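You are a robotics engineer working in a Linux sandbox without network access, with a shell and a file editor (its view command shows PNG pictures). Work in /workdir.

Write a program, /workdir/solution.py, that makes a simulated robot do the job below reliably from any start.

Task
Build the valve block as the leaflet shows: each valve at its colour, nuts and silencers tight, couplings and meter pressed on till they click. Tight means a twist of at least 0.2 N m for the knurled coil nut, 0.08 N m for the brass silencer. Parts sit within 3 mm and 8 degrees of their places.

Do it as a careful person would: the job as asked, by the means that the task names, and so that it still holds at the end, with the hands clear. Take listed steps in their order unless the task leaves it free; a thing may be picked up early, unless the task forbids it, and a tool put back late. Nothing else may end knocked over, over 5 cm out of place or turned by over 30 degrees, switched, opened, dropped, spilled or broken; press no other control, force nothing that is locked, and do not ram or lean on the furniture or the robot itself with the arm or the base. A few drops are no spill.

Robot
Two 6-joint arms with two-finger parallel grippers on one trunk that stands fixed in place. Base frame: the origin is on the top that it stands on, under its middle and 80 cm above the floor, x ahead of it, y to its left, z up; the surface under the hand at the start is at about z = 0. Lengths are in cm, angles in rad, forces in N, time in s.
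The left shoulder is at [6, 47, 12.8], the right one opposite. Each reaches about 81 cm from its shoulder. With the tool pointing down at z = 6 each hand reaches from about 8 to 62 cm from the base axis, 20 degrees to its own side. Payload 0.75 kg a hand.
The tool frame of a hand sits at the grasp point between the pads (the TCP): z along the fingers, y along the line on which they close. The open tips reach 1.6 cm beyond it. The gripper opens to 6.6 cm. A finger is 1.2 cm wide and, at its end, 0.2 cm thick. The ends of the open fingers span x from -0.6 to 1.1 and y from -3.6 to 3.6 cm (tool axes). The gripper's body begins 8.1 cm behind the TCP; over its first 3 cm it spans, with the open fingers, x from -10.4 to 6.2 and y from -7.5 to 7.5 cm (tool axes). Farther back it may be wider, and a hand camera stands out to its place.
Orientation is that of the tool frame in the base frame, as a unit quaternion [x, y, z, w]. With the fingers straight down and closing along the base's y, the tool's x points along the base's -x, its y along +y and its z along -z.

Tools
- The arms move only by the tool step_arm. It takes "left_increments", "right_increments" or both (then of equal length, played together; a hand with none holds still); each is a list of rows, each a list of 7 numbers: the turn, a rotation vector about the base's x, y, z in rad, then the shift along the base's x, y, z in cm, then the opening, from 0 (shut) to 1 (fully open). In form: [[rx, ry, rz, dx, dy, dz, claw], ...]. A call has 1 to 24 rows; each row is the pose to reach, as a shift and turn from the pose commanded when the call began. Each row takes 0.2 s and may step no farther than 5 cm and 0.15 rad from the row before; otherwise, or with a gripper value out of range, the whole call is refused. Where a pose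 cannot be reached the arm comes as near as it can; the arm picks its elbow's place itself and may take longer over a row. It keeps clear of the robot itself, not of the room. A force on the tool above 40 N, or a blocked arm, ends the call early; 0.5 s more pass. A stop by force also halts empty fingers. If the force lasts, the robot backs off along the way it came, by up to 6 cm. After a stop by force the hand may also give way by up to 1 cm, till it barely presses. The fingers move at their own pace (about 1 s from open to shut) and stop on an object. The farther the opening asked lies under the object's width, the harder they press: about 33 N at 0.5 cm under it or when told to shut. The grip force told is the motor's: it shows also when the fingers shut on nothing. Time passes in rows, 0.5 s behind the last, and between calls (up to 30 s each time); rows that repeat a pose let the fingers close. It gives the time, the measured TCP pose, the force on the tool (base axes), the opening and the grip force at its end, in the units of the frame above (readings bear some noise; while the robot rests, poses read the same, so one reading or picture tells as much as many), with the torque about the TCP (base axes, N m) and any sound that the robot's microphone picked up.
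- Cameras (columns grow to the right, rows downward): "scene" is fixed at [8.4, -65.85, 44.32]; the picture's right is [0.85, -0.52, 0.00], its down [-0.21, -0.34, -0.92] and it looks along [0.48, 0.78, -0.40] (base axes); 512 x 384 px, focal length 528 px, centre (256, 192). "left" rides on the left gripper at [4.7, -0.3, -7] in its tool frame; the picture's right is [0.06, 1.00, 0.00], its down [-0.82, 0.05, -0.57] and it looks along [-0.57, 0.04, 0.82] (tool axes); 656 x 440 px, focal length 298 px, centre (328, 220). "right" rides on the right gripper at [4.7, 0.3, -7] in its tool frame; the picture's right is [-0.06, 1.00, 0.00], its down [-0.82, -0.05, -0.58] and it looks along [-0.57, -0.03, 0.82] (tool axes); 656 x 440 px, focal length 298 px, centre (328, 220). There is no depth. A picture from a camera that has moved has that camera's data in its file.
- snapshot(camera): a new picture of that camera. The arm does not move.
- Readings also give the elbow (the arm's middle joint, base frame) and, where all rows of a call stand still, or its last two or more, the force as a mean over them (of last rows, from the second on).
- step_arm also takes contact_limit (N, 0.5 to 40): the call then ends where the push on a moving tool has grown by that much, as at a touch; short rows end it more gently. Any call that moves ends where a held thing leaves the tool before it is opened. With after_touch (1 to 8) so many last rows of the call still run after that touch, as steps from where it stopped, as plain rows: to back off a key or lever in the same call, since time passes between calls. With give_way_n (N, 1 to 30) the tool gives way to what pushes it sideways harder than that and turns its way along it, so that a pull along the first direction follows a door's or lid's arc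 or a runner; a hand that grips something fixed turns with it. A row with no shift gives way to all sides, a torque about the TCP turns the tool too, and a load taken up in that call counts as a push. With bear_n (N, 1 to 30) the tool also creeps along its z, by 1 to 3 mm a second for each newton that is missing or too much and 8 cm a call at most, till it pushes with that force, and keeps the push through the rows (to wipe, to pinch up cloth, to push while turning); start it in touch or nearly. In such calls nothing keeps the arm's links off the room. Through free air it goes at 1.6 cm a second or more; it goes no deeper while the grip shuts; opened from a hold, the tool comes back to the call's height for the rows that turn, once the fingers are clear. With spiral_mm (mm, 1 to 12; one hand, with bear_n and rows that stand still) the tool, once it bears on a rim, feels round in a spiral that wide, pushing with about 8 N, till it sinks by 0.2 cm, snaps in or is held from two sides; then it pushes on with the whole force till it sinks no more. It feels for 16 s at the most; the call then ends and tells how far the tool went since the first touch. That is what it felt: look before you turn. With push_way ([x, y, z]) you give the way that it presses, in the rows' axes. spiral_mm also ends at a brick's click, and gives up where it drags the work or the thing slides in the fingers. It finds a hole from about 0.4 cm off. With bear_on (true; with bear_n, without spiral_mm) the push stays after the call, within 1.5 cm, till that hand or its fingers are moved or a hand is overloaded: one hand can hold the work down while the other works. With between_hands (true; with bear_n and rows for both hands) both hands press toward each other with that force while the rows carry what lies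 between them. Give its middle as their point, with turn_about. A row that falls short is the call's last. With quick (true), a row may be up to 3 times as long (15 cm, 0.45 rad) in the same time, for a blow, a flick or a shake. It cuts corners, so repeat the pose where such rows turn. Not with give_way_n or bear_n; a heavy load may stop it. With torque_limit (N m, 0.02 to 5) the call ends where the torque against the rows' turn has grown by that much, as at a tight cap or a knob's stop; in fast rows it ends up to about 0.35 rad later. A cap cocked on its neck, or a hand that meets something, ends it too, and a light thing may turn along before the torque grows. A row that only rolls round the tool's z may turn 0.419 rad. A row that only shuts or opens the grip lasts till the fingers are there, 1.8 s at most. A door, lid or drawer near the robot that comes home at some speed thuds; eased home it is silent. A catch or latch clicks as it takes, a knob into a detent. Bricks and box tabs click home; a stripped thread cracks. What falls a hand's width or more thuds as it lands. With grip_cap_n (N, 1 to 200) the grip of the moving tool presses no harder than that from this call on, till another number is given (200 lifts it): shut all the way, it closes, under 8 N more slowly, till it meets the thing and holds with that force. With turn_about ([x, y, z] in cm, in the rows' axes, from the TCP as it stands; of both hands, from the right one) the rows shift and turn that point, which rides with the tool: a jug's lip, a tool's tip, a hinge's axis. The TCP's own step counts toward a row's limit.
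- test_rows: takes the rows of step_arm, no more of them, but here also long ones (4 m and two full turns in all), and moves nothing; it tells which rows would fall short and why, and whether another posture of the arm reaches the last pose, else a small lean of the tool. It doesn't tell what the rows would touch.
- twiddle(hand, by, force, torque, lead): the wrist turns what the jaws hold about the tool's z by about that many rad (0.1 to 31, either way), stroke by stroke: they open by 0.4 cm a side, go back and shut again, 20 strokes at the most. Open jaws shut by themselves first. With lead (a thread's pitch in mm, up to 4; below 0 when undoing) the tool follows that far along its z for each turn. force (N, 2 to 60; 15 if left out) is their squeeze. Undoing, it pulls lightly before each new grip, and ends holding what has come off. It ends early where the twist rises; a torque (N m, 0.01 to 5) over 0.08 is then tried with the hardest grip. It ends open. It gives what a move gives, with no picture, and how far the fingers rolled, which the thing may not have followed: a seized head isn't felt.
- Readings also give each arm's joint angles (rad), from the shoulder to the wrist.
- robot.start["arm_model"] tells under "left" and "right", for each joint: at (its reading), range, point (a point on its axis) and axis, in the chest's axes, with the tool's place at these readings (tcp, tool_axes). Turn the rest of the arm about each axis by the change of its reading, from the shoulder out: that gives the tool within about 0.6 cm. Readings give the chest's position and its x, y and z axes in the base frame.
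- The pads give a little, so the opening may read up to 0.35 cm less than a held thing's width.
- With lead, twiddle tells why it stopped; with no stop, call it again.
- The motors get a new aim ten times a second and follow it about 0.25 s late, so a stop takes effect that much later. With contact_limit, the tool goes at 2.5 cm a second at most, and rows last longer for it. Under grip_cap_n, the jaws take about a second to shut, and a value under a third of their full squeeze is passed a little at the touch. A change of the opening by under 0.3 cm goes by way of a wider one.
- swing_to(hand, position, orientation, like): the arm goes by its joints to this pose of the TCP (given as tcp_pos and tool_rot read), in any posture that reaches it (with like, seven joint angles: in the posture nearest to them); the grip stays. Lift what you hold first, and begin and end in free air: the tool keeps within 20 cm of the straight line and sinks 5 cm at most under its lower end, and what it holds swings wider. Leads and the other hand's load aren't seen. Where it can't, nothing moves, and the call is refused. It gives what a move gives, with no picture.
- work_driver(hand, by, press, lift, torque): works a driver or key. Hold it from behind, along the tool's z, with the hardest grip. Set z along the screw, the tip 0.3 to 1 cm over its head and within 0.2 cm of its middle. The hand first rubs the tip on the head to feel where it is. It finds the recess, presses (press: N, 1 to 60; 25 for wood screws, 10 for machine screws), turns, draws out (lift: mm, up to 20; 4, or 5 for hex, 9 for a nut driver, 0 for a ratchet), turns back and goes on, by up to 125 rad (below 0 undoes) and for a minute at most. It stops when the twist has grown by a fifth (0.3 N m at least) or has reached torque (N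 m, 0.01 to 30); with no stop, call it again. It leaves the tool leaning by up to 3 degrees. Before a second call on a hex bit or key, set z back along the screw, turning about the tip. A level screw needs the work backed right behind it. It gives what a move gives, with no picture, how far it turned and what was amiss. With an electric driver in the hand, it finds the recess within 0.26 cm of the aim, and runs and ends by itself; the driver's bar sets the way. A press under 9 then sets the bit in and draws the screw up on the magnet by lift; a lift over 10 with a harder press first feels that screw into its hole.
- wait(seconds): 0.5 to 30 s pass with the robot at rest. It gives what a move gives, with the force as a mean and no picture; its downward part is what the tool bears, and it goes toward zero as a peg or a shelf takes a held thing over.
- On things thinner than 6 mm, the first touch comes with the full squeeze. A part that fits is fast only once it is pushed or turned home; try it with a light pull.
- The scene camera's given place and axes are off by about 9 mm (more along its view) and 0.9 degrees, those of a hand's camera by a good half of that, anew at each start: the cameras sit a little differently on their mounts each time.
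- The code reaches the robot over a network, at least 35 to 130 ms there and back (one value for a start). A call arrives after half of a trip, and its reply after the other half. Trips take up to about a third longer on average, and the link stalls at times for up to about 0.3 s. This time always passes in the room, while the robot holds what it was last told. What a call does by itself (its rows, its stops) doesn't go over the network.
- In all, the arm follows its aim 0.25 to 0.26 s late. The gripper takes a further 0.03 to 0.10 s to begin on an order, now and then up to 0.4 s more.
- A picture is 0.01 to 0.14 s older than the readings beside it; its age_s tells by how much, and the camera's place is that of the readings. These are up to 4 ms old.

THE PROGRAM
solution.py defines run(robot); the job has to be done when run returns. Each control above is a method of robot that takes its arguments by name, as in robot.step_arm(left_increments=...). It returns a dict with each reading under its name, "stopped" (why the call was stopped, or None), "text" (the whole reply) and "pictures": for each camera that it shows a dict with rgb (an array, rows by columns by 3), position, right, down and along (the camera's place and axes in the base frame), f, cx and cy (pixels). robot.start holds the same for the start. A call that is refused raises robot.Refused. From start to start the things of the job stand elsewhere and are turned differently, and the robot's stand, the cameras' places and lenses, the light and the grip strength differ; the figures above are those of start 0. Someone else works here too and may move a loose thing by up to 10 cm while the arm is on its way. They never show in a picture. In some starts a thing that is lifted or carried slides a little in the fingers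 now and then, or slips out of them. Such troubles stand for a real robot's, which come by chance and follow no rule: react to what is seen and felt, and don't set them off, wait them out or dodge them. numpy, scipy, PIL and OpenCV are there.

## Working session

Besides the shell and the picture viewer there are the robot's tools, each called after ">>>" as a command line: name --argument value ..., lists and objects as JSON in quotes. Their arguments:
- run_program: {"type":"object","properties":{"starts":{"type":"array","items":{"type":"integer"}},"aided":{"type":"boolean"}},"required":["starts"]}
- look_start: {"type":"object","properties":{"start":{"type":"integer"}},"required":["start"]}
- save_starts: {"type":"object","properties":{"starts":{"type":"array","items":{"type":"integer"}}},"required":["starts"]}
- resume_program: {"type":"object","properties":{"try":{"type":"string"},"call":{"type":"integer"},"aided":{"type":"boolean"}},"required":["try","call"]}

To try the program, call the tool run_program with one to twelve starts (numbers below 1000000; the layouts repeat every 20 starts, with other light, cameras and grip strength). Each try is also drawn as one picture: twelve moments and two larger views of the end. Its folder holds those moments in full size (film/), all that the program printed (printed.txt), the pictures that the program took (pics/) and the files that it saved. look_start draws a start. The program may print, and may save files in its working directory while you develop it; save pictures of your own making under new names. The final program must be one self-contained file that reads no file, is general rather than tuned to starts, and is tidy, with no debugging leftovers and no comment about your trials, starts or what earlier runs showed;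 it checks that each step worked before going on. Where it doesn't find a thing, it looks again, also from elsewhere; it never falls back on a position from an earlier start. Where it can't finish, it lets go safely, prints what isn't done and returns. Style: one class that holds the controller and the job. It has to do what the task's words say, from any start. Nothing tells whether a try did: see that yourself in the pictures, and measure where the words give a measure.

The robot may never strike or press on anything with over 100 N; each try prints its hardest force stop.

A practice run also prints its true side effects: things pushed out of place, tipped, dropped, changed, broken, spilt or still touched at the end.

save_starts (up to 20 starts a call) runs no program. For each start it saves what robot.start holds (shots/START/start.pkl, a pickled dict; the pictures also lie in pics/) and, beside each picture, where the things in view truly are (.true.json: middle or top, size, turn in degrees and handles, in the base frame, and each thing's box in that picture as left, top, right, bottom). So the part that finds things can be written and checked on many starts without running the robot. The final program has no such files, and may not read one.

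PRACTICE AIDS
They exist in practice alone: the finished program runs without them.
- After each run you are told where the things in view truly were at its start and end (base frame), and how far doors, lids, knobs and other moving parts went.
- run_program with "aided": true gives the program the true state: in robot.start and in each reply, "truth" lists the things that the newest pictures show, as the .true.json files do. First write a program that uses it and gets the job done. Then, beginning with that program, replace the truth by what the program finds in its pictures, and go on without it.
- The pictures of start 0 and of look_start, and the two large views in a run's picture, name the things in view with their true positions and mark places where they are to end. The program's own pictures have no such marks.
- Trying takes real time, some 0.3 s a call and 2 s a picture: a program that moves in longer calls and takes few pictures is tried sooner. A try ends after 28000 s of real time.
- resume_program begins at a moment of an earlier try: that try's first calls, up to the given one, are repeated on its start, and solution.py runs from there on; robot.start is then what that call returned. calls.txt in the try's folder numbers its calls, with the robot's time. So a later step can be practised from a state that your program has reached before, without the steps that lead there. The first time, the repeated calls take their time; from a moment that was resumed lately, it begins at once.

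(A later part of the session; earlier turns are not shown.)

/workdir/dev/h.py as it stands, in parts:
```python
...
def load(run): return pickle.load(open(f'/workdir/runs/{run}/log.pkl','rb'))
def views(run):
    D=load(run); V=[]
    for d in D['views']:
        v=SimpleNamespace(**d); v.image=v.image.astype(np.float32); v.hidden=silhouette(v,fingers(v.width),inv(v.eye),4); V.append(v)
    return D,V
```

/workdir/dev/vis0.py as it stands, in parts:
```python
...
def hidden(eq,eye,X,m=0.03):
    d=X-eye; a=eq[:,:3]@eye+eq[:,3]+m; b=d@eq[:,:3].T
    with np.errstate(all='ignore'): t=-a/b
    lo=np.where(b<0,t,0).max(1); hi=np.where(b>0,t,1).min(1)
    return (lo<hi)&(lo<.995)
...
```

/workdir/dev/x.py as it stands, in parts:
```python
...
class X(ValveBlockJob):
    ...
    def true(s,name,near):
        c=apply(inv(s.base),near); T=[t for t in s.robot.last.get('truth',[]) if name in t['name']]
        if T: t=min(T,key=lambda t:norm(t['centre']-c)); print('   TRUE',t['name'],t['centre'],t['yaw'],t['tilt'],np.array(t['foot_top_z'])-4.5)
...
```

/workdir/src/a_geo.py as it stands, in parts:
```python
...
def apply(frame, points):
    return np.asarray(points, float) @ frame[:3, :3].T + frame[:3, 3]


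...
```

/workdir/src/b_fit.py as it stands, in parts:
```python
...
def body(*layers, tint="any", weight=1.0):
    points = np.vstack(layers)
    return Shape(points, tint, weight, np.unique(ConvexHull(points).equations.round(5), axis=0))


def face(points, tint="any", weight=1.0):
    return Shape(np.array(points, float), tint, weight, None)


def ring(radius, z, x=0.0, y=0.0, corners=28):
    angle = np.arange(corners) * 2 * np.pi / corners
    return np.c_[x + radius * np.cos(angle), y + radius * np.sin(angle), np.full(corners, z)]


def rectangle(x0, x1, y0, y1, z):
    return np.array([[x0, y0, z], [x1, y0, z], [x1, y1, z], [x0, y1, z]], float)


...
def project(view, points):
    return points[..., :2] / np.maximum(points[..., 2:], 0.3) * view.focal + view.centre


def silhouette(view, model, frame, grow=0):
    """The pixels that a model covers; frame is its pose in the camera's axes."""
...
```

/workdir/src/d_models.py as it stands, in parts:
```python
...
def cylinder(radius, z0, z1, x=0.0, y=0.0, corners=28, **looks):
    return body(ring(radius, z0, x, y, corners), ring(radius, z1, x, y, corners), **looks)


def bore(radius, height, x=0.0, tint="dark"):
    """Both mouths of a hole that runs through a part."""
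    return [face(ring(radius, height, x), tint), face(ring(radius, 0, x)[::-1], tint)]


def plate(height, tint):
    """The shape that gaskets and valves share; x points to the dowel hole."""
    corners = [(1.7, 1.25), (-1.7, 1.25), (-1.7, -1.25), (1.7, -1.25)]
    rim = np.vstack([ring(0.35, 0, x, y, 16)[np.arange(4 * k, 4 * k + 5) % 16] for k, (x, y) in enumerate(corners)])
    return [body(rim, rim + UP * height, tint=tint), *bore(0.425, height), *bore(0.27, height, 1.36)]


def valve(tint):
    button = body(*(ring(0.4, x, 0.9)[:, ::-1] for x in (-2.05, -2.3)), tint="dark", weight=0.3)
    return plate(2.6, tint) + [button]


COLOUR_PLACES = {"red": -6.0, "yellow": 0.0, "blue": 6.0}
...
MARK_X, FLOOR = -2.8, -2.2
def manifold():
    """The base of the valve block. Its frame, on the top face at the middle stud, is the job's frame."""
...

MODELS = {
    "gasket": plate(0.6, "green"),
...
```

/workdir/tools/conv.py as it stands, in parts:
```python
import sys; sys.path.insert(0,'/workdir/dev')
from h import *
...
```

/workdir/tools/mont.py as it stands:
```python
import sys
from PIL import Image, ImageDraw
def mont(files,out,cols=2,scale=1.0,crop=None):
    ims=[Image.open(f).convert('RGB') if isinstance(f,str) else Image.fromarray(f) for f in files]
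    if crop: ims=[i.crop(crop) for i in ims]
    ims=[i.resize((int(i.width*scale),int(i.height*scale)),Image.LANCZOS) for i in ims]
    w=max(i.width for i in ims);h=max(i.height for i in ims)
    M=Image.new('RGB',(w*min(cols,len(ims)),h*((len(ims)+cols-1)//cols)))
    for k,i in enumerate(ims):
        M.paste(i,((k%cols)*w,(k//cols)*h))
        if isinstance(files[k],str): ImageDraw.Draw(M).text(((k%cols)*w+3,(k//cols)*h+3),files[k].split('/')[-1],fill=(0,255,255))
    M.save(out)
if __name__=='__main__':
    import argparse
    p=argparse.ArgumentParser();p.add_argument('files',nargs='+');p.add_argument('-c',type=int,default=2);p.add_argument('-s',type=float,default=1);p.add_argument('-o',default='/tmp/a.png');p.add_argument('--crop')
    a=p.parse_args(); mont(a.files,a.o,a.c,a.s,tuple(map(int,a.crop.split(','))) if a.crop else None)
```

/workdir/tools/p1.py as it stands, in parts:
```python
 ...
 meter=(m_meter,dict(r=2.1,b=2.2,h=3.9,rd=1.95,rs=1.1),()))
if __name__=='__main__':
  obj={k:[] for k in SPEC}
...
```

View /tmp/a.png

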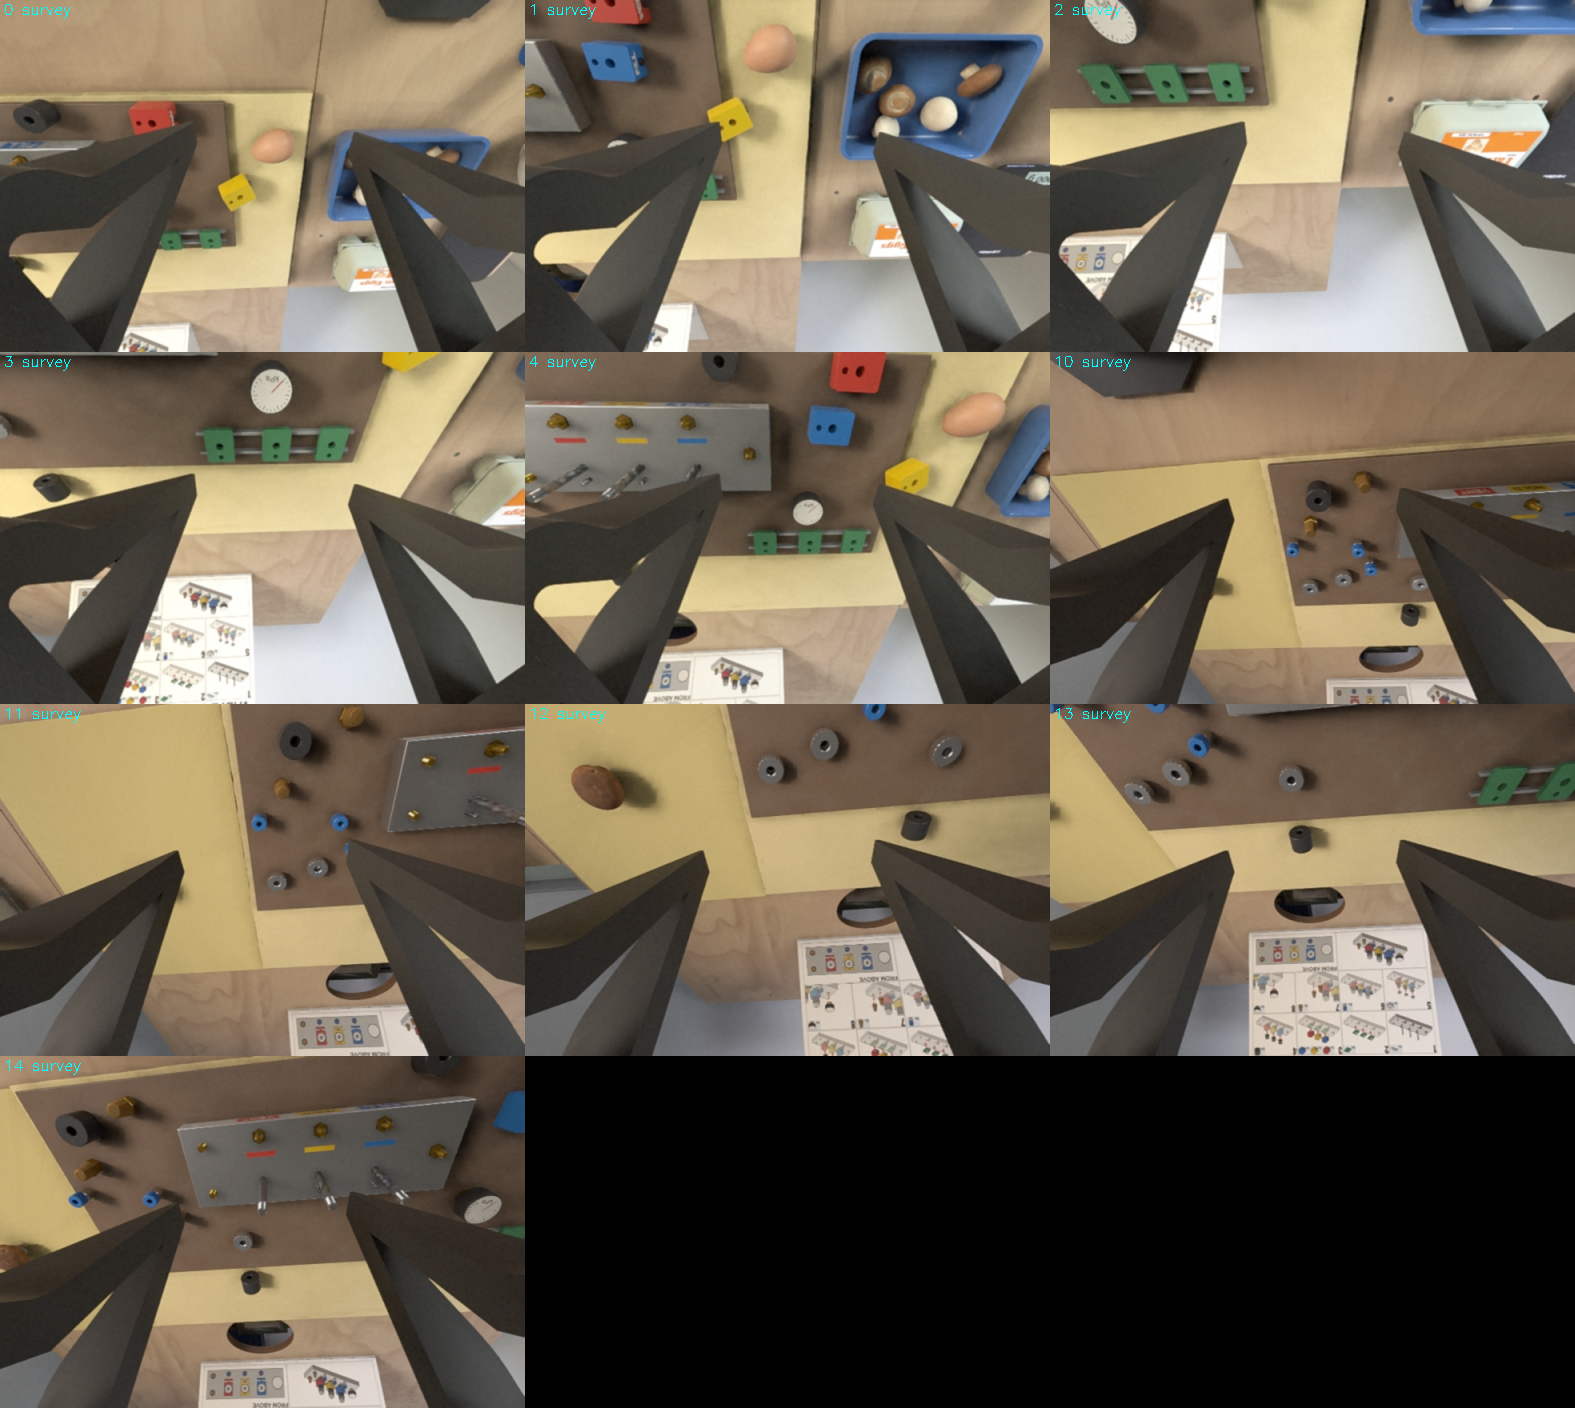

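```bash
cd /workdir; ls shots/0 shots/0/pics; python - <<'E'
import json,glob,pickle
import numpy as np
f=glob.glob('shots/2/pics/*.true.json'); print(f)
t=json.load(open(f[0])); print(json.dumps(t)[:900])
import sys; sys.path.insert(0,'dev')
from h import *
for r in ['015_start122']:
    D,V=views(r); print(V[0].truth[0], vars(V[0]).keys())
E
```

```text
shots/0:
pics
start.pkl

shots/0/pics:
000_left.json
000_left.png
000_left.true.json
000_right.json
000_right.png
000_right.true.json
000_scene.json
000_scene.png
000_scene.true.json
['shots/2/pics/000_scene.true.json', 'shots/2/pics/000_right.true.json', 'shots/2/pics/000_left.true.json']
{"time_s": 0.0, "things": [{"name": "valve gasket", "centre": [47.1, 21.0, 3.3], "size": [3.2, 4.1, 0.6], "yaw": -90.0, "tilt": 0, "foot_top_z": [3.0, 3.6], "box": [191, 275, 219, 290]}, {"name": "blue valve", "centre": [30.8, 15.3, 3.6], "size": [3.2, 4.1, 2.6], "yaw": 176.0, "tilt": 0, "foot_top_z": [2.3, 4.9], "box": [295, 258, 316, 284]}, {"name": "solenoid coil", "centre": [25.4, 4.8, 3.6], "size": [3.0, 3.0, 2.6], "yaw": 180.0, "tilt": 0, "foot_top_z": [2.3, 4.9], "box": [327, 236, 343, 255]}, {"name": "valve gasket", "centre": [47.1, 14.5, 3.3], "size": [3.2, 4.1, 0.6], "yaw": -90.0, "tilt": 0, "foot_top_z": [3.0, 3.6], "box": [201, 258, 227, 270]}, {"name": "yellow valve", "centre": [37.0, 25.9, 3.4], "size": [3.2, 4.1, 2.6], "yaw": -161.0, "tilt": 18, "foot_top_z": [1.4, 5.4], "box": [249, 286, 275, 321]}, {"name": "solenoid coil", "centre": [28.2, -29.2, 3.6], "size": [3.0, 3.0
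{'name': 'valve gasket', 'centre': [47.1, 21.0, 3.3], 'size': [3.2, 4.1, 0.6], 'yaw': -90.0, 'tilt': 0, 'foot_top_z': [3.0, 3.6]} dict_keys(['image', 'focal', 'centre', 'hand', 'angles', 'width', 'tool', 'camera', 'tag', 'truth', 'eye', 'hidden'])
```

```bash
cd /workdir; cat > tools/lay.py <<'E'
import json,glob,sys
sys.path.insert(0,'/workdir/dev')
from h import *
def layout(n):
    T={}
    for f in glob.glob(f'/workdir/shots/{n}/pics/*.true.json'):
        for t in json.load(open(f))['things']: T[t['name'],tuple(t['centre'])]=t
    for r in glob.glob('/workdir/runs/015_start*'):
        if int(r.split('start')[1])%20==n:
            for v in load(r.split('/')[-1])['views'][:20]:
                for t in v['truth']:
                    if not any(k[0]==t['name'] and norm(np.array(k[1])-t['centre'])<.8 for k in T): T[t['name'],tuple(t['centre'])]=t
    return list(T.values())
if __name__=='__main__':
    ims=[]; S=4.2
    col={'gasket':(0,150,0),'red':(255,0,0),'yellow':(220,200,0),'blue v':(0,0,255),'coil nut':(130,130,130),'solenoid':(0,0,0),'coupl':(0,180,255),'silen':(200,120,0),'meter':(255,0,255)}
    names=set()
    for n in range(20):
        im=np.full((260,420,3),255,np.uint8); P=lambda x,y:(int(210-y*S),int(290-x*S))
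        L=layout(n); cnt=0
        for s in(1,-1):
            cv2.circle(im,P(6,47*s),int(58*S),(200,200,200),1)
        for t in L:
            names.add(t['name'])
            c=next((v for k,v in col.items() if k in t['name']),None); cnt+=c is not None
            a=np.radians(t['yaw']); R=np.array([[np.cos(a),-np.sin(a)],[np.sin(a),np.cos(a)]])
            pts=np.array([P(*(t['centre'][:2]+R@(np.array(q)*t['size'][:2])/2)) for q in((1,1),(1,-1),(-1,-1),(-1,1))])
            if c: cv2.fillConvexPoly(im,pts,c)
            else: cv2.polylines(im,[pts],True,(120,80,80),1); cv2.putText(im,t['name'][:8],P(*t['centre'][:2]),0,.3,(120,80,80))
            if c and t['tilt']>3: cv2.putText(im,str(t['tilt']),(pts[:,0].max()+2,pts[:,1].max()),0,.4,(255,0,0))
        cv2.putText(im,f'{n} ({cnt})',(3,14),0,.5,(0,0,0)); cv2.rectangle(im,(0,0),(419,259),(0,0,0)); ims.append(im)
    mont(ims,'/tmp/a.png',4); print(names)
E
python tools/lay.py
```

```text
{'yellow valve', 'knurled coil nut', 'outlet coupling', 'brass silencer', 'solenoid coil', 'valve gasket', 'blue valve', 'red valve'}
```

View /tmp/a.png

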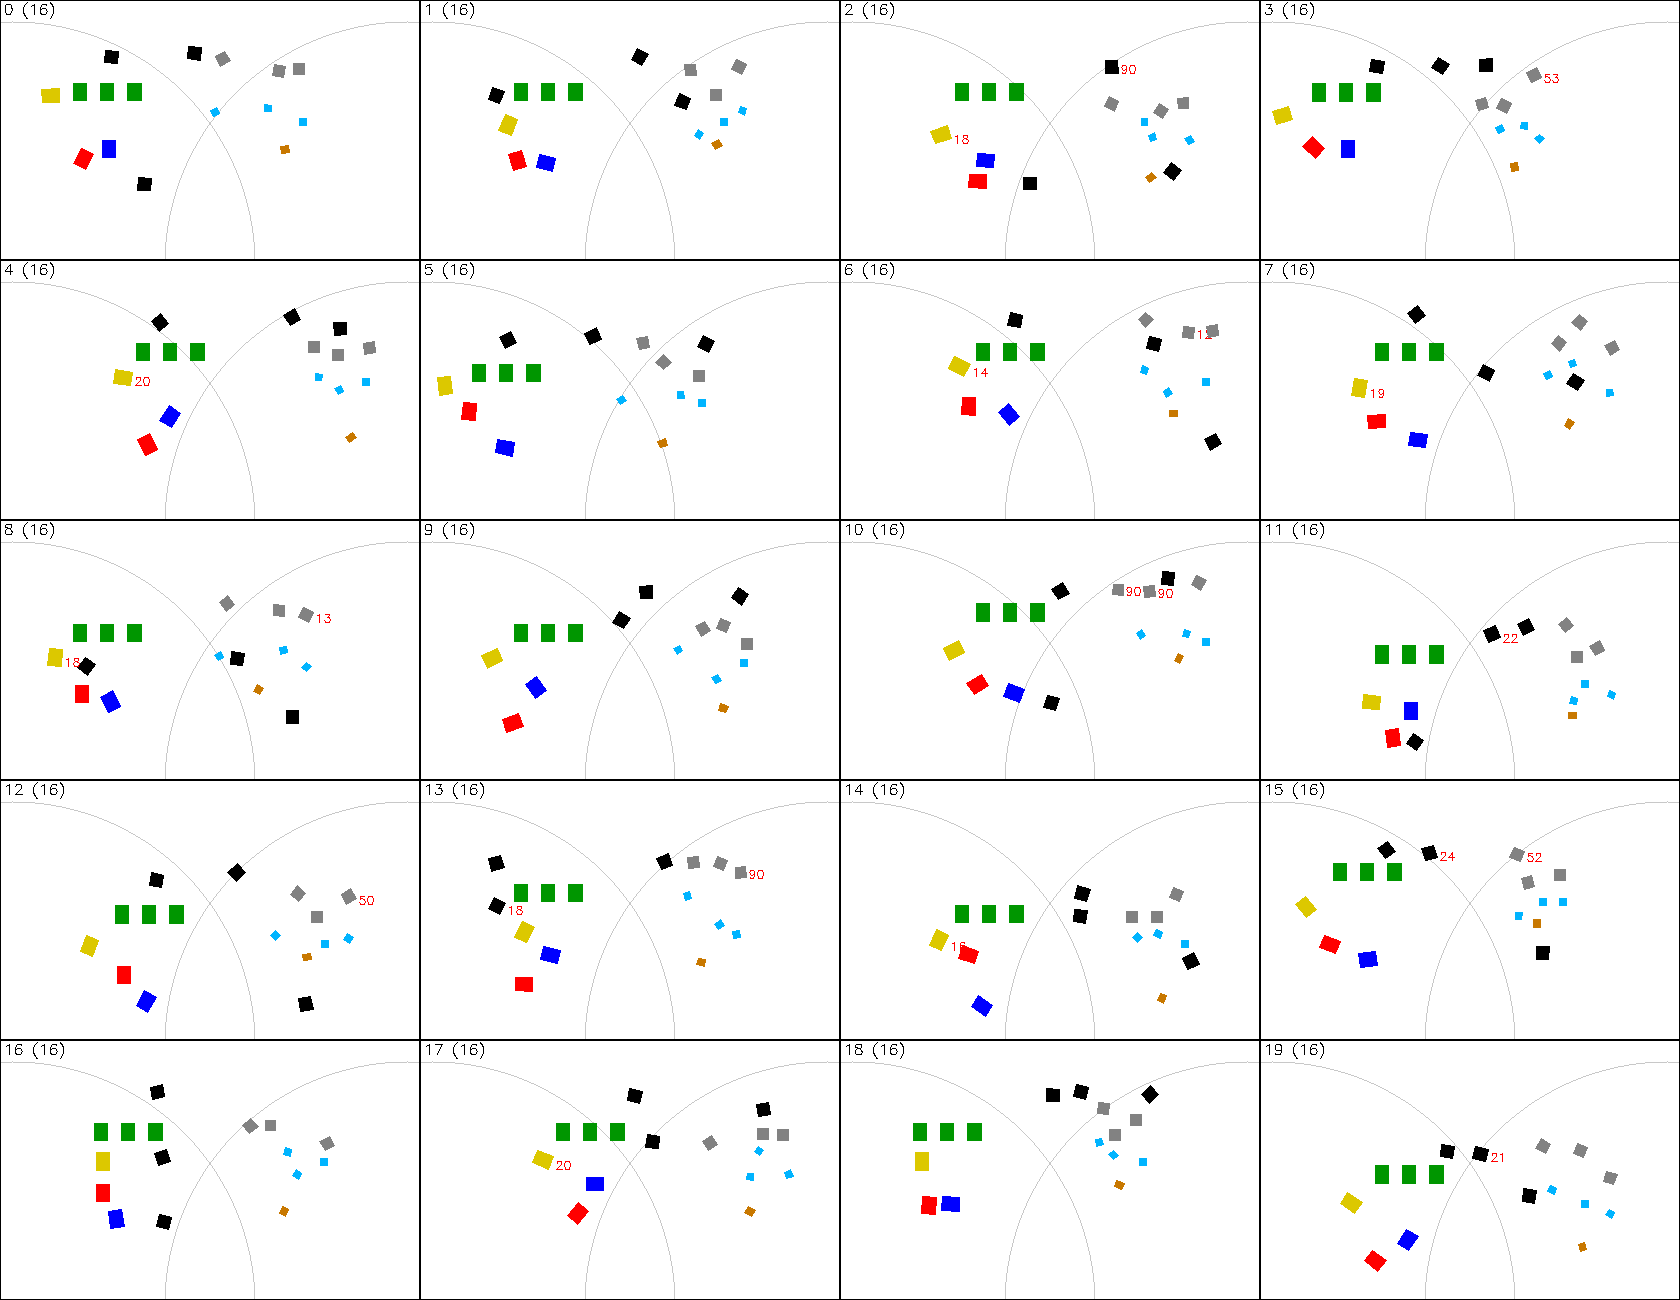

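```bash
cd /workdir; cat > tools/col.py <<'E'
import sys; sys.path.insert(0,'/workdir/dev')
from h import *
runs=sorted(r.split('/')[-1] for r in glob.glob('/workdir/runs/015_*'))
for r in runs:
    D,V=views(r); out=[]
    for hand in('left','right'):
        G=[]
        for v in V[:20]:
            if v.hand!=hand: continue
            pts=np.array([[x,y,0] for x in(-5.5,-3.5,-1.5,2.4) for y in(-9,-3,3,9)])
            u=project(v,apply(inv(v.camera),pts)).round().astype(int); ok=(u>=0).all(1)&(u<[656,440]).all(1); u=u[ok]; u=u[~v.hidden[u[:,1],u[:,0]]]
            if len(u)>8: G.append(np.median(v.image[u[:,1],u[:,0]],0))
        G=np.array(G); out.append(f"{hand} {np.median(G,0).round()} lum {G.mean(1).round()} r/b {(G[:,0]/G[:,2]).round(2)}")
    print(r,*out,sep='\n   ')
E
python tools/col.py
```

```text
015_start122
   left [95. 92. 85.] lum [ 94.  81.  96.  83.  87. 239.] r/b [1.12 1.13 1.08 1.11 1.12 1.07]
   right [64. 60. 56.] lum [60. 60. 68. 53. 58. 62.] r/b [1.14 1.14 1.08 1.13 1.13 1.09]
015_start123
   left [101.  94.  83.] lum [ 87.  90.  84.  96. 110. 230.] r/b [1.21 1.22 1.18 1.21 1.23 1.11]
   right [81. 81. 72.] lum [70. 80. 90. 77. 79. 72.] r/b [1.21 1.1  1.07 1.14 1.11 1.08]
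015_start124
   left [111. 108. 104.] lum [113.  91.  91. 111. 104. 254.] r/b [1.07 1.07 1.02 1.07 1.06 1.  ]
   right [64. 64. 63.] lum [64. 66. 67. 55. 63. 60.] r/b [1.   1.03 0.99 1.06 1.03 1.  ]
015_start126
   left [136. 136. 135.] lum [148. 135. 116. 104. 136. 251.] r/b [0.99 1.01 0.97 1.   1.   0.97]
   right [76. 77. 76.] lum [64. 76. 84. 78. 68. 79. 71.] r/b [1.05 1.   1.02 0.98 1.03 1.03 1.01]
015_start128
   left [86. 84. 78.] lum [ 81.  77.  73.  83.  89. 224.] r/b [1.1  1.1  1.06 1.1  1.11 1.1 ]
   right [68. 66. 62.] lum [67. 63. 81. 66. 64. 65.] r/b [1.13 1.11 1.06 1.11 1.12 1.11]
015_start130
   left [129. 124. 117.] lum [133. 116. 110. 117. 130. 254.] r/b [1.08 1.13 1.04 1.09 1.1  1.  ]
   right [78. 83. 81.] lum [71. 81. 88. 87. 74. 82. 78.] r/b [0.99 0.96 0.96 0.95 0.98 0.99 0.95]
015_start131
   left [123. 122. 113.] lum [121.  81. 110. 121. 246.] r/b [1.03 1.06 1.11 1.12 1.02]
   right [83. 80. 74.] lum [80. 89. 89. 76. 78. 78.] r/b [1.14 1.11 1.05 1.1  1.12 1.08]
015_start132
   left [142. 132. 120.] lum [144.  97. 131. 131. 254.] r/b [1.15 1.14 1.18 1.18 1.01]
   right [100.  93.  84.] lum [ 94. 110. 101.  87.  89.  91.] r/b [1.21 1.19 1.14 1.21 1.2  1.18]
015_start133
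   left [103.  99.  99.] lum [ 98.  99.  98. 101. 113. 219.] r/b [1.05 1.05 1.01 1.04 1.06 1.09]
   right [86. 86. 89.] lum [ 88.  94.  86.  71.  85. 108.] r/b [1.   0.98 0.94 0.98 0.99 0.96]
015_start135
   left [88. 84. 82.] lum [ 76.  77.  80.  89.  92. 220.] r/b [1.12 1.11 1.05 1.08 1.08 1.1 ]
   right [80. 78. 74.] lum [81. 74. 99. 73. 78. 77.] r/b [1.12 1.09 1.05 1.1  1.08 1.08]
015_start136
   left [84. 88. 91.] lum [ 80.  70.  90.  90.  86. 204.] r/b [0.93 0.92 0.89 0.94 0.94 0.99]
   right [78. 81. 82.] lum [74. 84. 94. 81. 80. 69.] r/b [0.92 0.95 0.9  0.96 0.94 0.92]
015_start139
   left [150. 150. 155.] lum [152. 109. 137. 154. 255.] r/b [0.97 0.95 0.98 0.98 1.  ]
   right [79. 81. 83.] lum [73. 94. 91. 77. 80. 82.] r/b [0.99 0.96 0.93 0.97 0.96 0.95]
```

```bash
cd /workdir; cat > tools/close.py <<'E'
import sys; sys.path.insert(0,'/workdir/dev')
from h import *
runs=sorted(r.split('/')[-1] for r in glob.glob('/workdir/runs/015_*'))
ims=[]
for r in runs:
    D,V=views(r)
    for i,v in enumerate(V[20:],20):
        t=v.target
        if eval(sys.argv[1]):
            u=project(v,apply(inv(v.camera)@D['base'],t['centre'])).astype(int); R=75
            im=cv2.copyMakeBorder(v.image,R,R,R,R,cv2.BORDER_CONSTANT)[u[1]:u[1]+2*R,u[0]:u[0]+2*R]
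            im=cv2.resize((255*(im/255)**.8).astype(np.uint8),None,fx=1.3,fy=1.3,interpolation=cv2.INTER_CUBIC); cv2.putText(im,f"{r[-3:]}:{i} t{t['tilt']} z{t['centre'][2]-4.5:.1f}",(3,12),0,.45,(0,255,255)); ims.append(im)
mont(ims,'/tmp/a.png',8)
E
python tools/close.py "t['tilt']>3 or 'nut' in t['name']"
```

```text
(no output)
```

View /tmp/a.png

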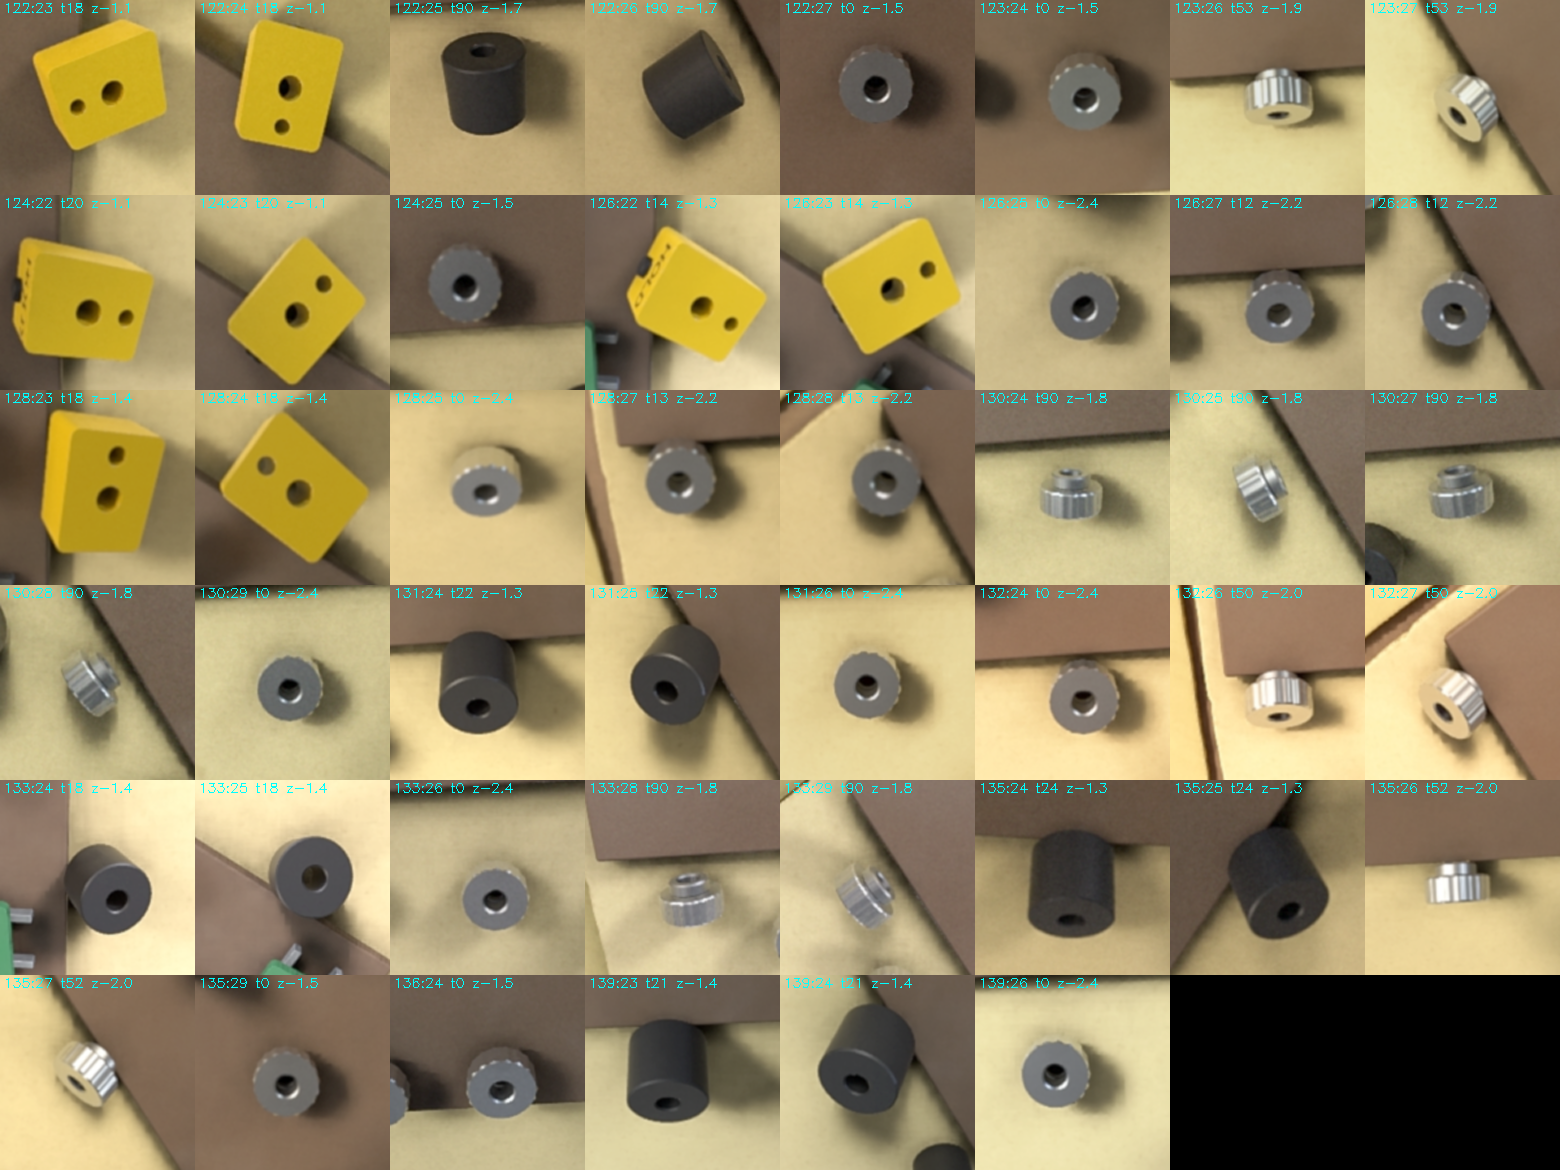

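```bash
cd /workdir; cat > tools/col2.py <<'E'
import sys; sys.path.insert(0,'/workdir/dev')
from h import *
runs=sorted(r.split('/')[-1] for r in glob.glob('/workdir/runs/015_*'))
KIND={'valve gasket':'gasket','solenoid coil':'coil','knurled coil nut':'nut','outlet coupling':'coupling','brass silencer':'silencer'}
def samp(v,pts):
    c=apply(inv(v.camera),pts); u=project(v,c).round().astype(int); ok=(u>=0).all(1)&(u<[656,440]).all(1)&(c[:,2]>1); u=u[ok]; u=u[~v.hidden[u[:,1],u[:,0]]]
    return v.image[u[:,1],u[:,0]]
S={}
for r in runs:
    D,V=views(r); W={}
    for hand in('left','right'):
        G=np.vstack([samp(v,np.array([[x,y,0] for x in(-5.5,-3.5,-1.5,2.4) for y in(-9,-3,3,9)])) for v in V[:20] if v.hand==hand]); G=G[G.max(1)<235]
        W[hand]=np.median(G/G.mean(1,keepdims=True),0)
    for v in V:
        w=W[v.hand]
        for n,pts in dict(mat=[[x,y,-2.2] for x in(-10,-8,8,10,13) for y in range(-26,27,4)],board=[[x,y,-3.1] for x in(18,20) for y in range(-30,31,4)],table=[[x,y,-4.5] for x in(-20,-17) for y in range(-30,31,4)],
                          block=[[x,y,0] for x in(-5.5,-3.5,-1.5,2.4) for y in(-9,-3,3,9)]).items():
            S.setdefault(n,[]).append(samp(v,np.array(pts,float))/w)
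        for t in v.truth:
            k=KIND.get(t['name'],t['name']); c=apply(D['base'],t['centre'])
            if k not in MODELS: continue
            rad={'gasket':1,'coil':1,'nut':.8,'coupling':.45,'silencer':.3}.get(k,1); z={'gasket':.3,'coupling':1.0,'nut':.5}.get(k,.3)
            if norm(c-v.camera[:3,3])<35: S.setdefault(k,[]).append(samp(v,c+ring(rad,z,corners=6))/w)
im=np.full((900,1500,3),255,np.uint8)
cols=dict(mat=(120,70,40),board=(200,200,120),table=(255,170,170),block=(180,180,255),gasket=(0,160,0),coil=(0,0,0),nut=(255,0,255),coupling=(0,200,255),silencer=(255,120,0)); cols.update({'red valve':(255,0,0),'yellow valve':(200,180,0),'blue valve':(0,0,255)})
for k,L in S.items():
    P=np.vstack(L); P=P[np.random.permutation(len(P))[:1500]]; s=P.sum(1)+15
    a=(P[:,0]-P[:,1])/s; b=(P[:,1]-P[:,2])/s
    print(f'{k:14s} r-g',np.percentile(a,[10,25,50,75,90]).round(3),'g-b',np.percentile(b,[10,25,50,75,90]).round(3),'lum',np.percentile(s/3,[10,50,90]).round())
    for x,y in zip(a,b): cv2.circle(im,(int(600+x*1600),int(600-y*1400)),1,cols[k],-1)
for t in np.arange(-.4,.6,.1): cv2.line(im,(int(600+t*1600),0),(int(600+t*1600),899),(200,200,200)); cv2.line(im,(0,int(600-t*1400)),(1499,int(600-t*1400)),(200,200,200))
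cv2.circle(im,(600,600),6,(0,0,0)); mont([im],'/tmp/a.png',1)
E
python - <<'E'
import re
p='/workdir/tools/col2.py'; s=open(p).read(); s=s.replace("S={}\n","S={}\nnp.set_printoptions(precision=3)\n"); open(p,'w').write(s)
E
python tools/col2.py
```

```text
mat            r-g [0.008 0.063 0.072 0.079 0.084] g-b [0.038 0.051 0.058 0.062 0.068] lum [ 47.  78. 108.]
board          r-g [0.012 0.028 0.034 0.039 0.042] g-b [0.064 0.089 0.098 0.104 0.108] lum [ 84. 166. 212.]
table          r-g [0.039 0.048 0.059 0.066 0.071] g-b [0.041 0.05  0.065 0.072 0.077] lum [108. 141. 188.]
block          r-g [-0.006 -0.003 -0.     0.002  0.005] g-b [-0.01  -0.004  0.     0.004  0.007] lum [ 70.  91. 148.]
blue valve     r-g [-0.197 -0.191 -0.185 -0.178 -0.162] g-b [-0.258 -0.247 -0.241 -0.231 -0.219] lum [ 55.  93. 120.]
yellow valve   r-g [0.078 0.084 0.092 0.097 0.113] g-b [0.313 0.33  0.343 0.359 0.367] lum [103. 133. 165.]
red valve      r-g [0.387 0.431 0.45  0.467 0.495] g-b [0.017 0.022 0.027 0.031 0.035] lum [ 71.  90. 117.]
gasket         r-g [-0.226 -0.22  -0.213 -0.204 -0.191] g-b [0.133 0.141 0.147 0.154 0.16 ] lum [61. 78. 96.]
coil           r-g [-0.007 -0.     0.009  0.022  0.037] g-b [-0.014 -0.004  0.005  0.026  0.066] lum [26. 42. 65.]
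nut            r-g [-0.005 -0.002  0.005  0.026  0.043] g-b [-0.013 -0.006  0.002  0.038  0.08 ] lum [ 51. 100. 157.]
coupling       r-g [-0.182 -0.168 -0.143 -0.064  0.051] g-b [-0.26  -0.228 -0.208 -0.138  0.015] lum [ 45.  85. 120.]
silencer       r-g [0.111 0.129 0.146 0.161 0.178] g-b [0.104 0.16  0.169 0.182 0.195] lum [36. 65. 91.]
```

View /tmp/a.png

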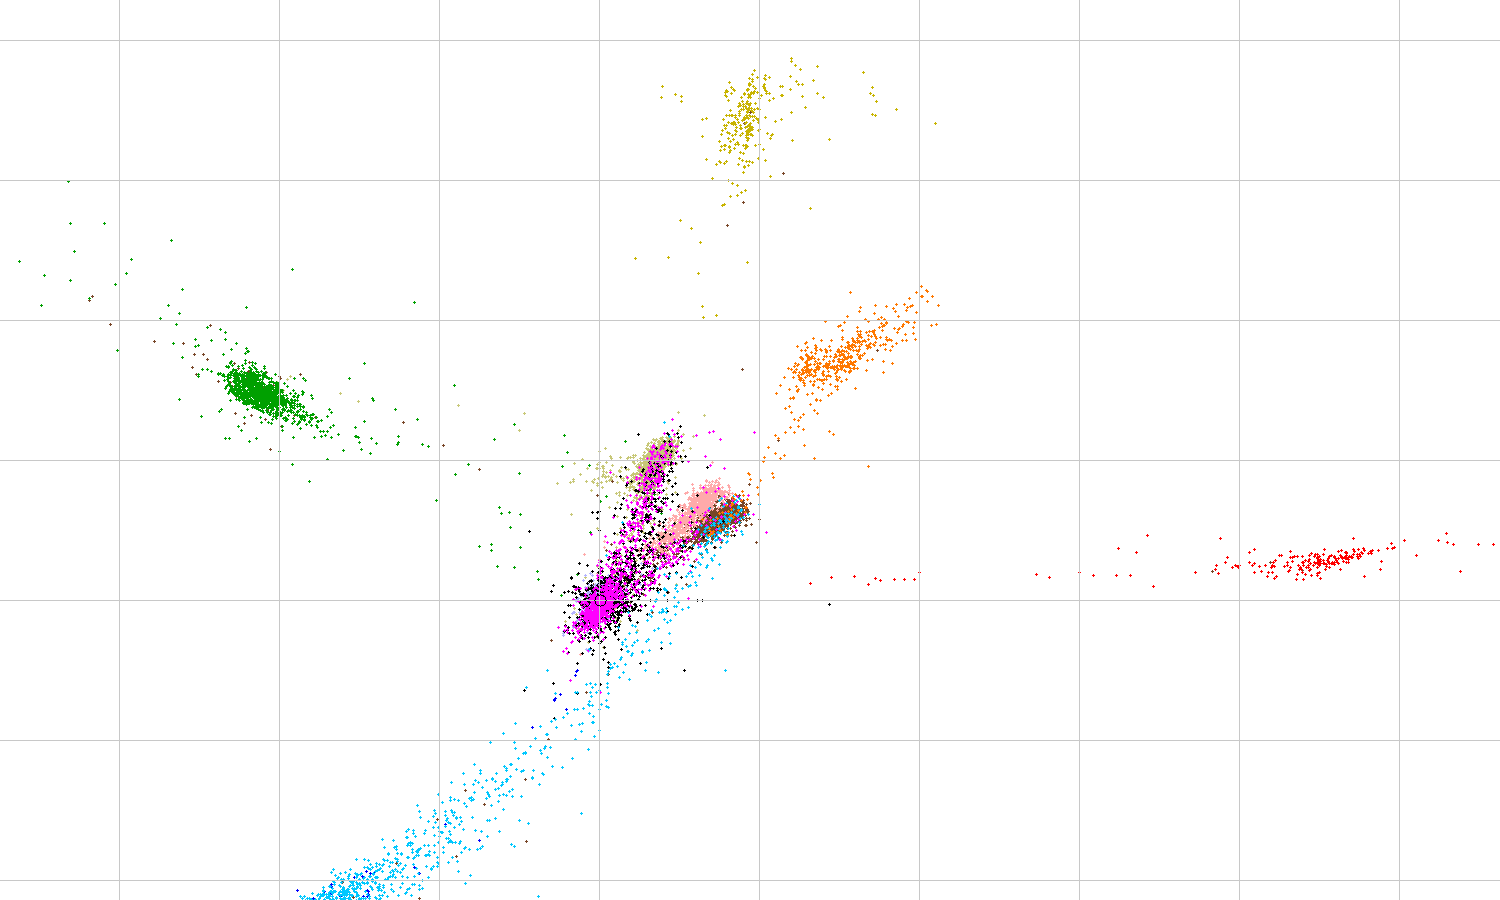

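```bash
cd /workdir; cp -r src /workdir/dev/src_old; python - <<'E'
p='src/d_models.py'; s=open(p).read()
i=s.index('MODELS = {')
s=s[:i]+'''# Each kind of part: its model, its colour, its width between the fingers, how far above its foot
# the finger tips hold it, and from which tilt it still drops back on its foot.
Kind = namedtuple("Kind", "name model hue round width tips steady")
GASKET = Kind("gasket", plate(0.6, "green"), "green", False, 3.2, -0.15, 50 * DEG)
VALVES = [Kind(tint + " valve", valve(tint), tint, False, 3.2, 0.9, 35 * DEG) for tint in COLOUR_PLACES]
COIL = Kind("coil", [cylinder(1.49, 0.03, 2.57, tint="dark"), face(ring(1.47, 2.58), weight=0.3),
                     face(ring(1.47, 0.02)[::-1], weight=0.3), *bore(0.425, 2.58)], "grey", True, 3.0, 0.9, 42 * DEG)
NUT = Kind("nut", [cylinder(1.28, 0.55, 1.46, weight=0.5), cylinder(0.78, 0, 0.55, weight=0.5), face(ring(1.265, 1.47)),
                   face(ring(1.27, 0.55)[::-1], weight=0.3), face(ring(0.76, 0)[::-1], weight=0.5),
                   *bore(0.45, 1.47, tint="any")], "grey", True, 2.6, 0.45, 42 * DEG)
COUPLING = Kind("coupling", [cylinder(0.79, 1.5, 2.57, tint="blue"), cylinder(0.75, 0, 1.5, weight=0.2),
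                             *bore(0.29, 2.58)], "blue", True, 1.6, 1.0, 20 * DEG)
SILENCER = Kind("silencer", [body(ring(0.83, 0.9), ring(0.635, 2.8), ring(0.54, 2.95), tint="brass"),
                             cylinder(0.93, 0, 0.9, corners=6, tint="brass"), face(ring(0.93, 0.9, corners=6), weight=0.3)],
                "brass", True, 1.7, 0.6, 22 * DEG)
METER = Kind("meter", [cylinder(1.98, 1.4, 3.28, tint="dark"), cylinder(0.95, 0, 1.4, tint="brass", weight=0.5),
                       face(ring(1.83, 3.29), "light", 2)], "grey", True, 4.0, 1.7, 15 * DEG)
KINDS = [GASKET, *VALVES, COIL, NUT, COUPLING, SILENCER, METER]


def corners_of(model):
    return np.vstack([shape.points for shape in model])


def middle_of(kind):
    return UP * corners_of(kind.model)[:, 2].max() / 2
'''
open(p,'w').write(s)
E
cat >> src/e_find.py <<'E'


HUES = {"grey": (0, 0, 0.075), "green": (-0.21, 0.147, 0.16), "red": (0.45, 0.027, 0.25),
        "yellow": (0.092, 0.343, 0.15), "blue": (-0.17, -0.23, 0.22), "brass": (0.15, 0.17, 0.09)}


def likeness(view, hue):
    """How surely each pixel has a hue, from 0 to 1."""
    image = view.image / view.hand.white
    shares = -np.diff(image, axis=2) / (image.sum(2, keepdims=True) + 15)
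    return np.clip(2.2 * (1 - np.hypot(*(shares[..., k] - HUES[hue][k] for k in (0, 1))) / HUES[hue][2]), 0, 1)


def spots(views, kind, scene, corner, size):
    """The places on the bench where the views show a patch of a kind's hue and size, best first."""
    cell, sums = 0.2, 0
    painted = corners_of([shape for shape in kind.model if shape.tint == kind.hue] or kind.model)
    level = FLOOR - 0.3 + (painted[:, 2].max() + painted[:, 2].mean()) / 2
    grid = np.dstack([*np.meshgrid(*(np.arange(0, side, cell) for side in size), indexing="ij")]) + corner
    grid = np.dstack([grid, np.full(grid.shape[:2], level)]).astype(np.float32)
    for view in views:
        known = [shape for shape in scene if kind.hue in ("grey", shape.tint)]
        clear = ~(view.hidden | silhouette(view, known, inv(view.camera), 4))
        seen = cv2.transform(grid, inv(view.camera)[:3])
        layers = np.dstack([likeness(view, kind.hue) * clear, clear]).astype(np.float32)
        steepness = (view.camera[2, 3] - level) ** 2 / np.sum(seen ** 2, 2) ** 3
        sums = sums + cv2.remap(layers, project(view, seen).astype(np.float32), None, cv2.INTER_LINEAR) * steepness[..., None]
    share = sums[..., 0] / np.maximum(sums[..., 1], 1e-20)
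    radius = norm(painted[:, :2], axis=1).max() / cell
    response = cv2.GaussianBlur(share, (0, 0), 0.6 * radius) - cv2.GaussianBlur(share, (0, 0), 1.5 * radius)
    peaks = (response == cv2.dilate(response, np.ones((2 * int(radius) + 1,) * 2))) & (response > 0.1)
    order = np.argsort(-response[peaks])
    return grid[peaks][order].astype(float), response[peaks][order]
E
cat >> dev/h.py <<'E'
NAMES={'valve gasket':GASKET,'solenoid coil':COIL,'knurled coil nut':NUT,'outlet coupling':COUPLING,'brass silencer':SILENCER,**{k.name:k for k in VALVES}}
def samp(v,pts):
    c=apply(inv(v.camera),pts); u=project(v,c).round().astype(int); ok=(u>=0).all(1)&(u<[656,440]).all(1)&(c[:,2]>1); u=u[ok]; u=u[~v.hidden[u[:,1],u[:,0]]]
    return v.image[u[:,1],u[:,0]]
def wviews(run):
    D,V=views(run); H={}
    for hand in('left','right'):
        G=np.vstack([samp(v,np.array([[x,y,0] for x in(-5.5,-3.5,-1.5,2.4) for y in(-9,-3,3,9)])) for v in V[:20] if v.hand==hand]); G=G[G.max(1)<235]
        H[hand]=SimpleNamespace(name=hand,white=np.median(G/G.mean(1,keepdims=True),0))
    for v in V: v.hand=H[v.hand]
    T={}
    for v in V:
        for t in v.truth or []:
            if not any(k[0]==t['name'] and norm(np.array(k[1])-t['centre'])<.8 for k in T): T[t['name'],tuple(t['centre'])]=t
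    D['truth']=list(T.values())
    for t in D['truth']: t['c']=apply(D['base'],t['centre']); t['kind']=NAMES.get(t['name'],METER if 'meter' in t['name'] else None)
    return D,V
RUNS=sorted(r.split('/')[-1] for r in glob.glob('/workdir/runs/015_*'))
E
cat > tools/d1.py <<'E'
import sys; sys.path.insert(0,'/workdir/dev')
from h import *
scene=manifold()
for r in RUNS:
    D,V=wviews(r); t0=time.time(); out=[]
    if r==RUNS[0]: print({t['name'] for t in D['truth']})
    c=apply(D['base'],[10,-50,0])[:2]
    for k in KINDS:
        P,R=spots(V[:20],k,scene,c,(52,100)); T=[t for t in D['truth'] if t['kind'] is k]
        hit=[]; used=set()
        for t in T:
            d=norm(P[:,:2]-t['c'][:2],axis=1) if len(P) else np.array([9]); i=d.argmin()
            hit.append(f'{R[i]:.2f}/{d[i]:.1f}' if d[i]<2 else 'MISS'); used.add(i)
        out.append(f"{k.name[:4]} {' '.join(hit)} +{len(P)-len(used)}")
    print(r[-3:],round(time.time()-t0,1),' | '.join(out))
E
python tools/d1.py
```

```text
{'outlet coupling', 'red valve', 'solenoid coil', 'knurled coil nut', 'brass silencer', 'yellow valve', 'valve gasket', 'blue valve'}
122 5.6 gask 0.44/0.2 0.40/0.2 0.44/0.2 +0 | red  0.50/0.5 +0 | yell 0.55/0.5 +0 | blue 0.52/0.6 +6 | coil 0.52/0.5 0.52/0.5 0.51/1.0 +23 | nut 0.54/0.3 0.51/0.2 0.53/0.2 +35 | coup 0.54/0.5 0.54/0.5 0.55/0.5 +14 | sile 0.49/0.7 +3 | mete  +23
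123 5.9 gask 0.45/0.8 0.41/0.5 0.44/0.6 +0 | red  0.49/0.5 +0 | yell 0.51/0.7 +0 | blue 0.53/0.5 +4 | coil 0.45/0.8 0.50/1.0 0.51/0.9 +21 | nut 0.54/0.5 0.53/0.5 0.45/0.3 +26 | coup 0.55/0.4 0.53/0.4 0.51/0.3 +5 | sile 0.49/0.6 0.46/0.3 +2 | mete  +23
124 5.3 gask 0.42/1.2 0.40/1.2 0.43/0.9 +0 | red  0.53/0.6 +0 | yell 0.53/0.8 +0 | blue 0.54/0.8 +7 | coil 0.50/1.0 0.51/0.9 0.50/1.1 +31 | nut 0.54/0.9 0.54/1.0 0.55/1.1 +38 | coup 0.56/0.8 0.55/0.9 0.55/0.9 +25 | sile 0.48/0.7 +5 | mete  +29
126 5.2 gask 0.44/1.1 0.40/1.1 0.44/1.1 +0 | red  0.54/0.1 +0 | yell 0.51/0.5 +0 | blue 0.51/0.6 +7 | coil 0.53/0.6 0.49/0.5 0.45/0.8 +30 | nut 0.51/0.6 0.53/0.6 0.53/0.5 +38 | coup 0.55/0.5 0.54/0.6 0.55/0.6 +20 | sile 0.51/0.5 +4 | mete  +29
128 5.4 gask 0.44/0.3 0.39/0.2 0.44/0.2 +0 | red  0.51/0.3 +0 | yell 0.54/0.6 +0 | blue 0.53/0.2 +4 | coil 0.52/0.1 0.53/0.4 0.55/0.5 +21 | nut 0.52/0.7 0.51/0.7 0.52/0.6 +28 | coup 0.56/0.5 0.54/0.7 0.53/0.5 +7 | sile 0.49/0.7 +2 | mete  +19
130 5.4 gask 0.43/0.9 0.40/0.9 0.43/0.9 +0 | red  0.52/0.3 +0 | yell 0.52/0.3 +0 | blue 0.51/0.3 +7 | coil 0.51/0.4 0.50/0.3 0.54/0.2 +27 | nut 0.51/0.3 0.50/0.3 0.53/0.3 +34 | coup 0.54/0.1 0.56/0.2 0.54/0.2 +23 | sile 0.50/0.2 +4 | mete  +25
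131 5.3 gask 0.42/0.8 0.38/0.9 0.43/0.9 +0 | red  0.51/0.5 +0 | yell 0.51/0.6 +0 | blue 0.53/0.5 +7 | coil 0.52/0.5 0.53/0.4 0.48/0.5 +28 | nut 0.51/0.6 0.52/0.3 0.50/0.5 +32 | coup 0.53/0.3 0.54/0.4 0.52/0.4 +18 | sile 0.48/0.3 +4 | mete  +26
132 5.3 gask 0.43/1.0 0.39/0.8 0.44/0.8 +0 | red  0.51/0.5 +0 | yell 0.45/0.3 +0 | blue 0.55/0.3 +6 | coil 0.50/0.5 0.47/0.5 0.42/0.4 +24 | nut 0.51/0.6 0.52/0.8 0.38/0.4 +33 | coup 0.55/0.5 0.55/0.6 0.53/0.6 +18 | sile 0.51/0.5 +13 | mete  +23
133 5.4 gask 0.44/1.1 0.40/1.1 0.44/1.1 +0 | red  0.50/0.6 +0 | yell 0.53/0.4 +0 | blue 0.52/0.3 +5 | coil 0.53/0.4 0.52/0.4 0.51/0.4 +34 | nut 0.54/0.7 0.53/0.7 0.49/1.0 +38 | coup 0.56/0.7 0.55/0.7 0.55/0.8 +12 | sile 0.50/0.6 +3 | mete  +28
135 5.1 gask 0.45/1.1 0.41/1.0 0.45/1.0 +0 | red  0.49/0.4 +0 | yell 0.49/0.5 +0 | blue 0.52/0.4 +5 | coil 0.50/0.3 0.54/0.3 0.52/0.2 +15 | nut 0.48/0.2 0.55/0.7 0.54/0.7 +26 | coup 0.56/0.3 0.56/0.4 0.56/0.4 +6 | sile 0.49/0.1 +3 | mete  +19
136 5.4 gask 0.44/0.7 0.39/0.7 0.43/0.8 +0 | red  0.51/0.2 +0 | yell 0.55/0.2 +0 | blue 0.54/0.1 +5 | coil 0.51/0.6 0.52/0.4 0.55/0.5 +27 | nut 0.53/0.8 0.53/0.7 0.54/0.8 +29 | coup 0.54/0.5 0.54/0.5 0.55/0.7 +11 | sile 0.50/0.5 +3 | mete  +23
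139 5.3 gask 0.43/0.7 0.40/0.7 0.44/0.6 +0 | red  0.48/0.6 +0 | yell 0.48/0.5 +0 | blue 0.54/0.6 +6 | coil 0.52/0.5 0.55/0.5 0.50/0.5 +29 | nut 0.51/0.6 0.51/0.7 0.53/0.6 +39 | coup 0.53/0.4 0.54/0.5 0.53/0.4 +18 | sile 0.49/0.4 +4 | mete  +23
```

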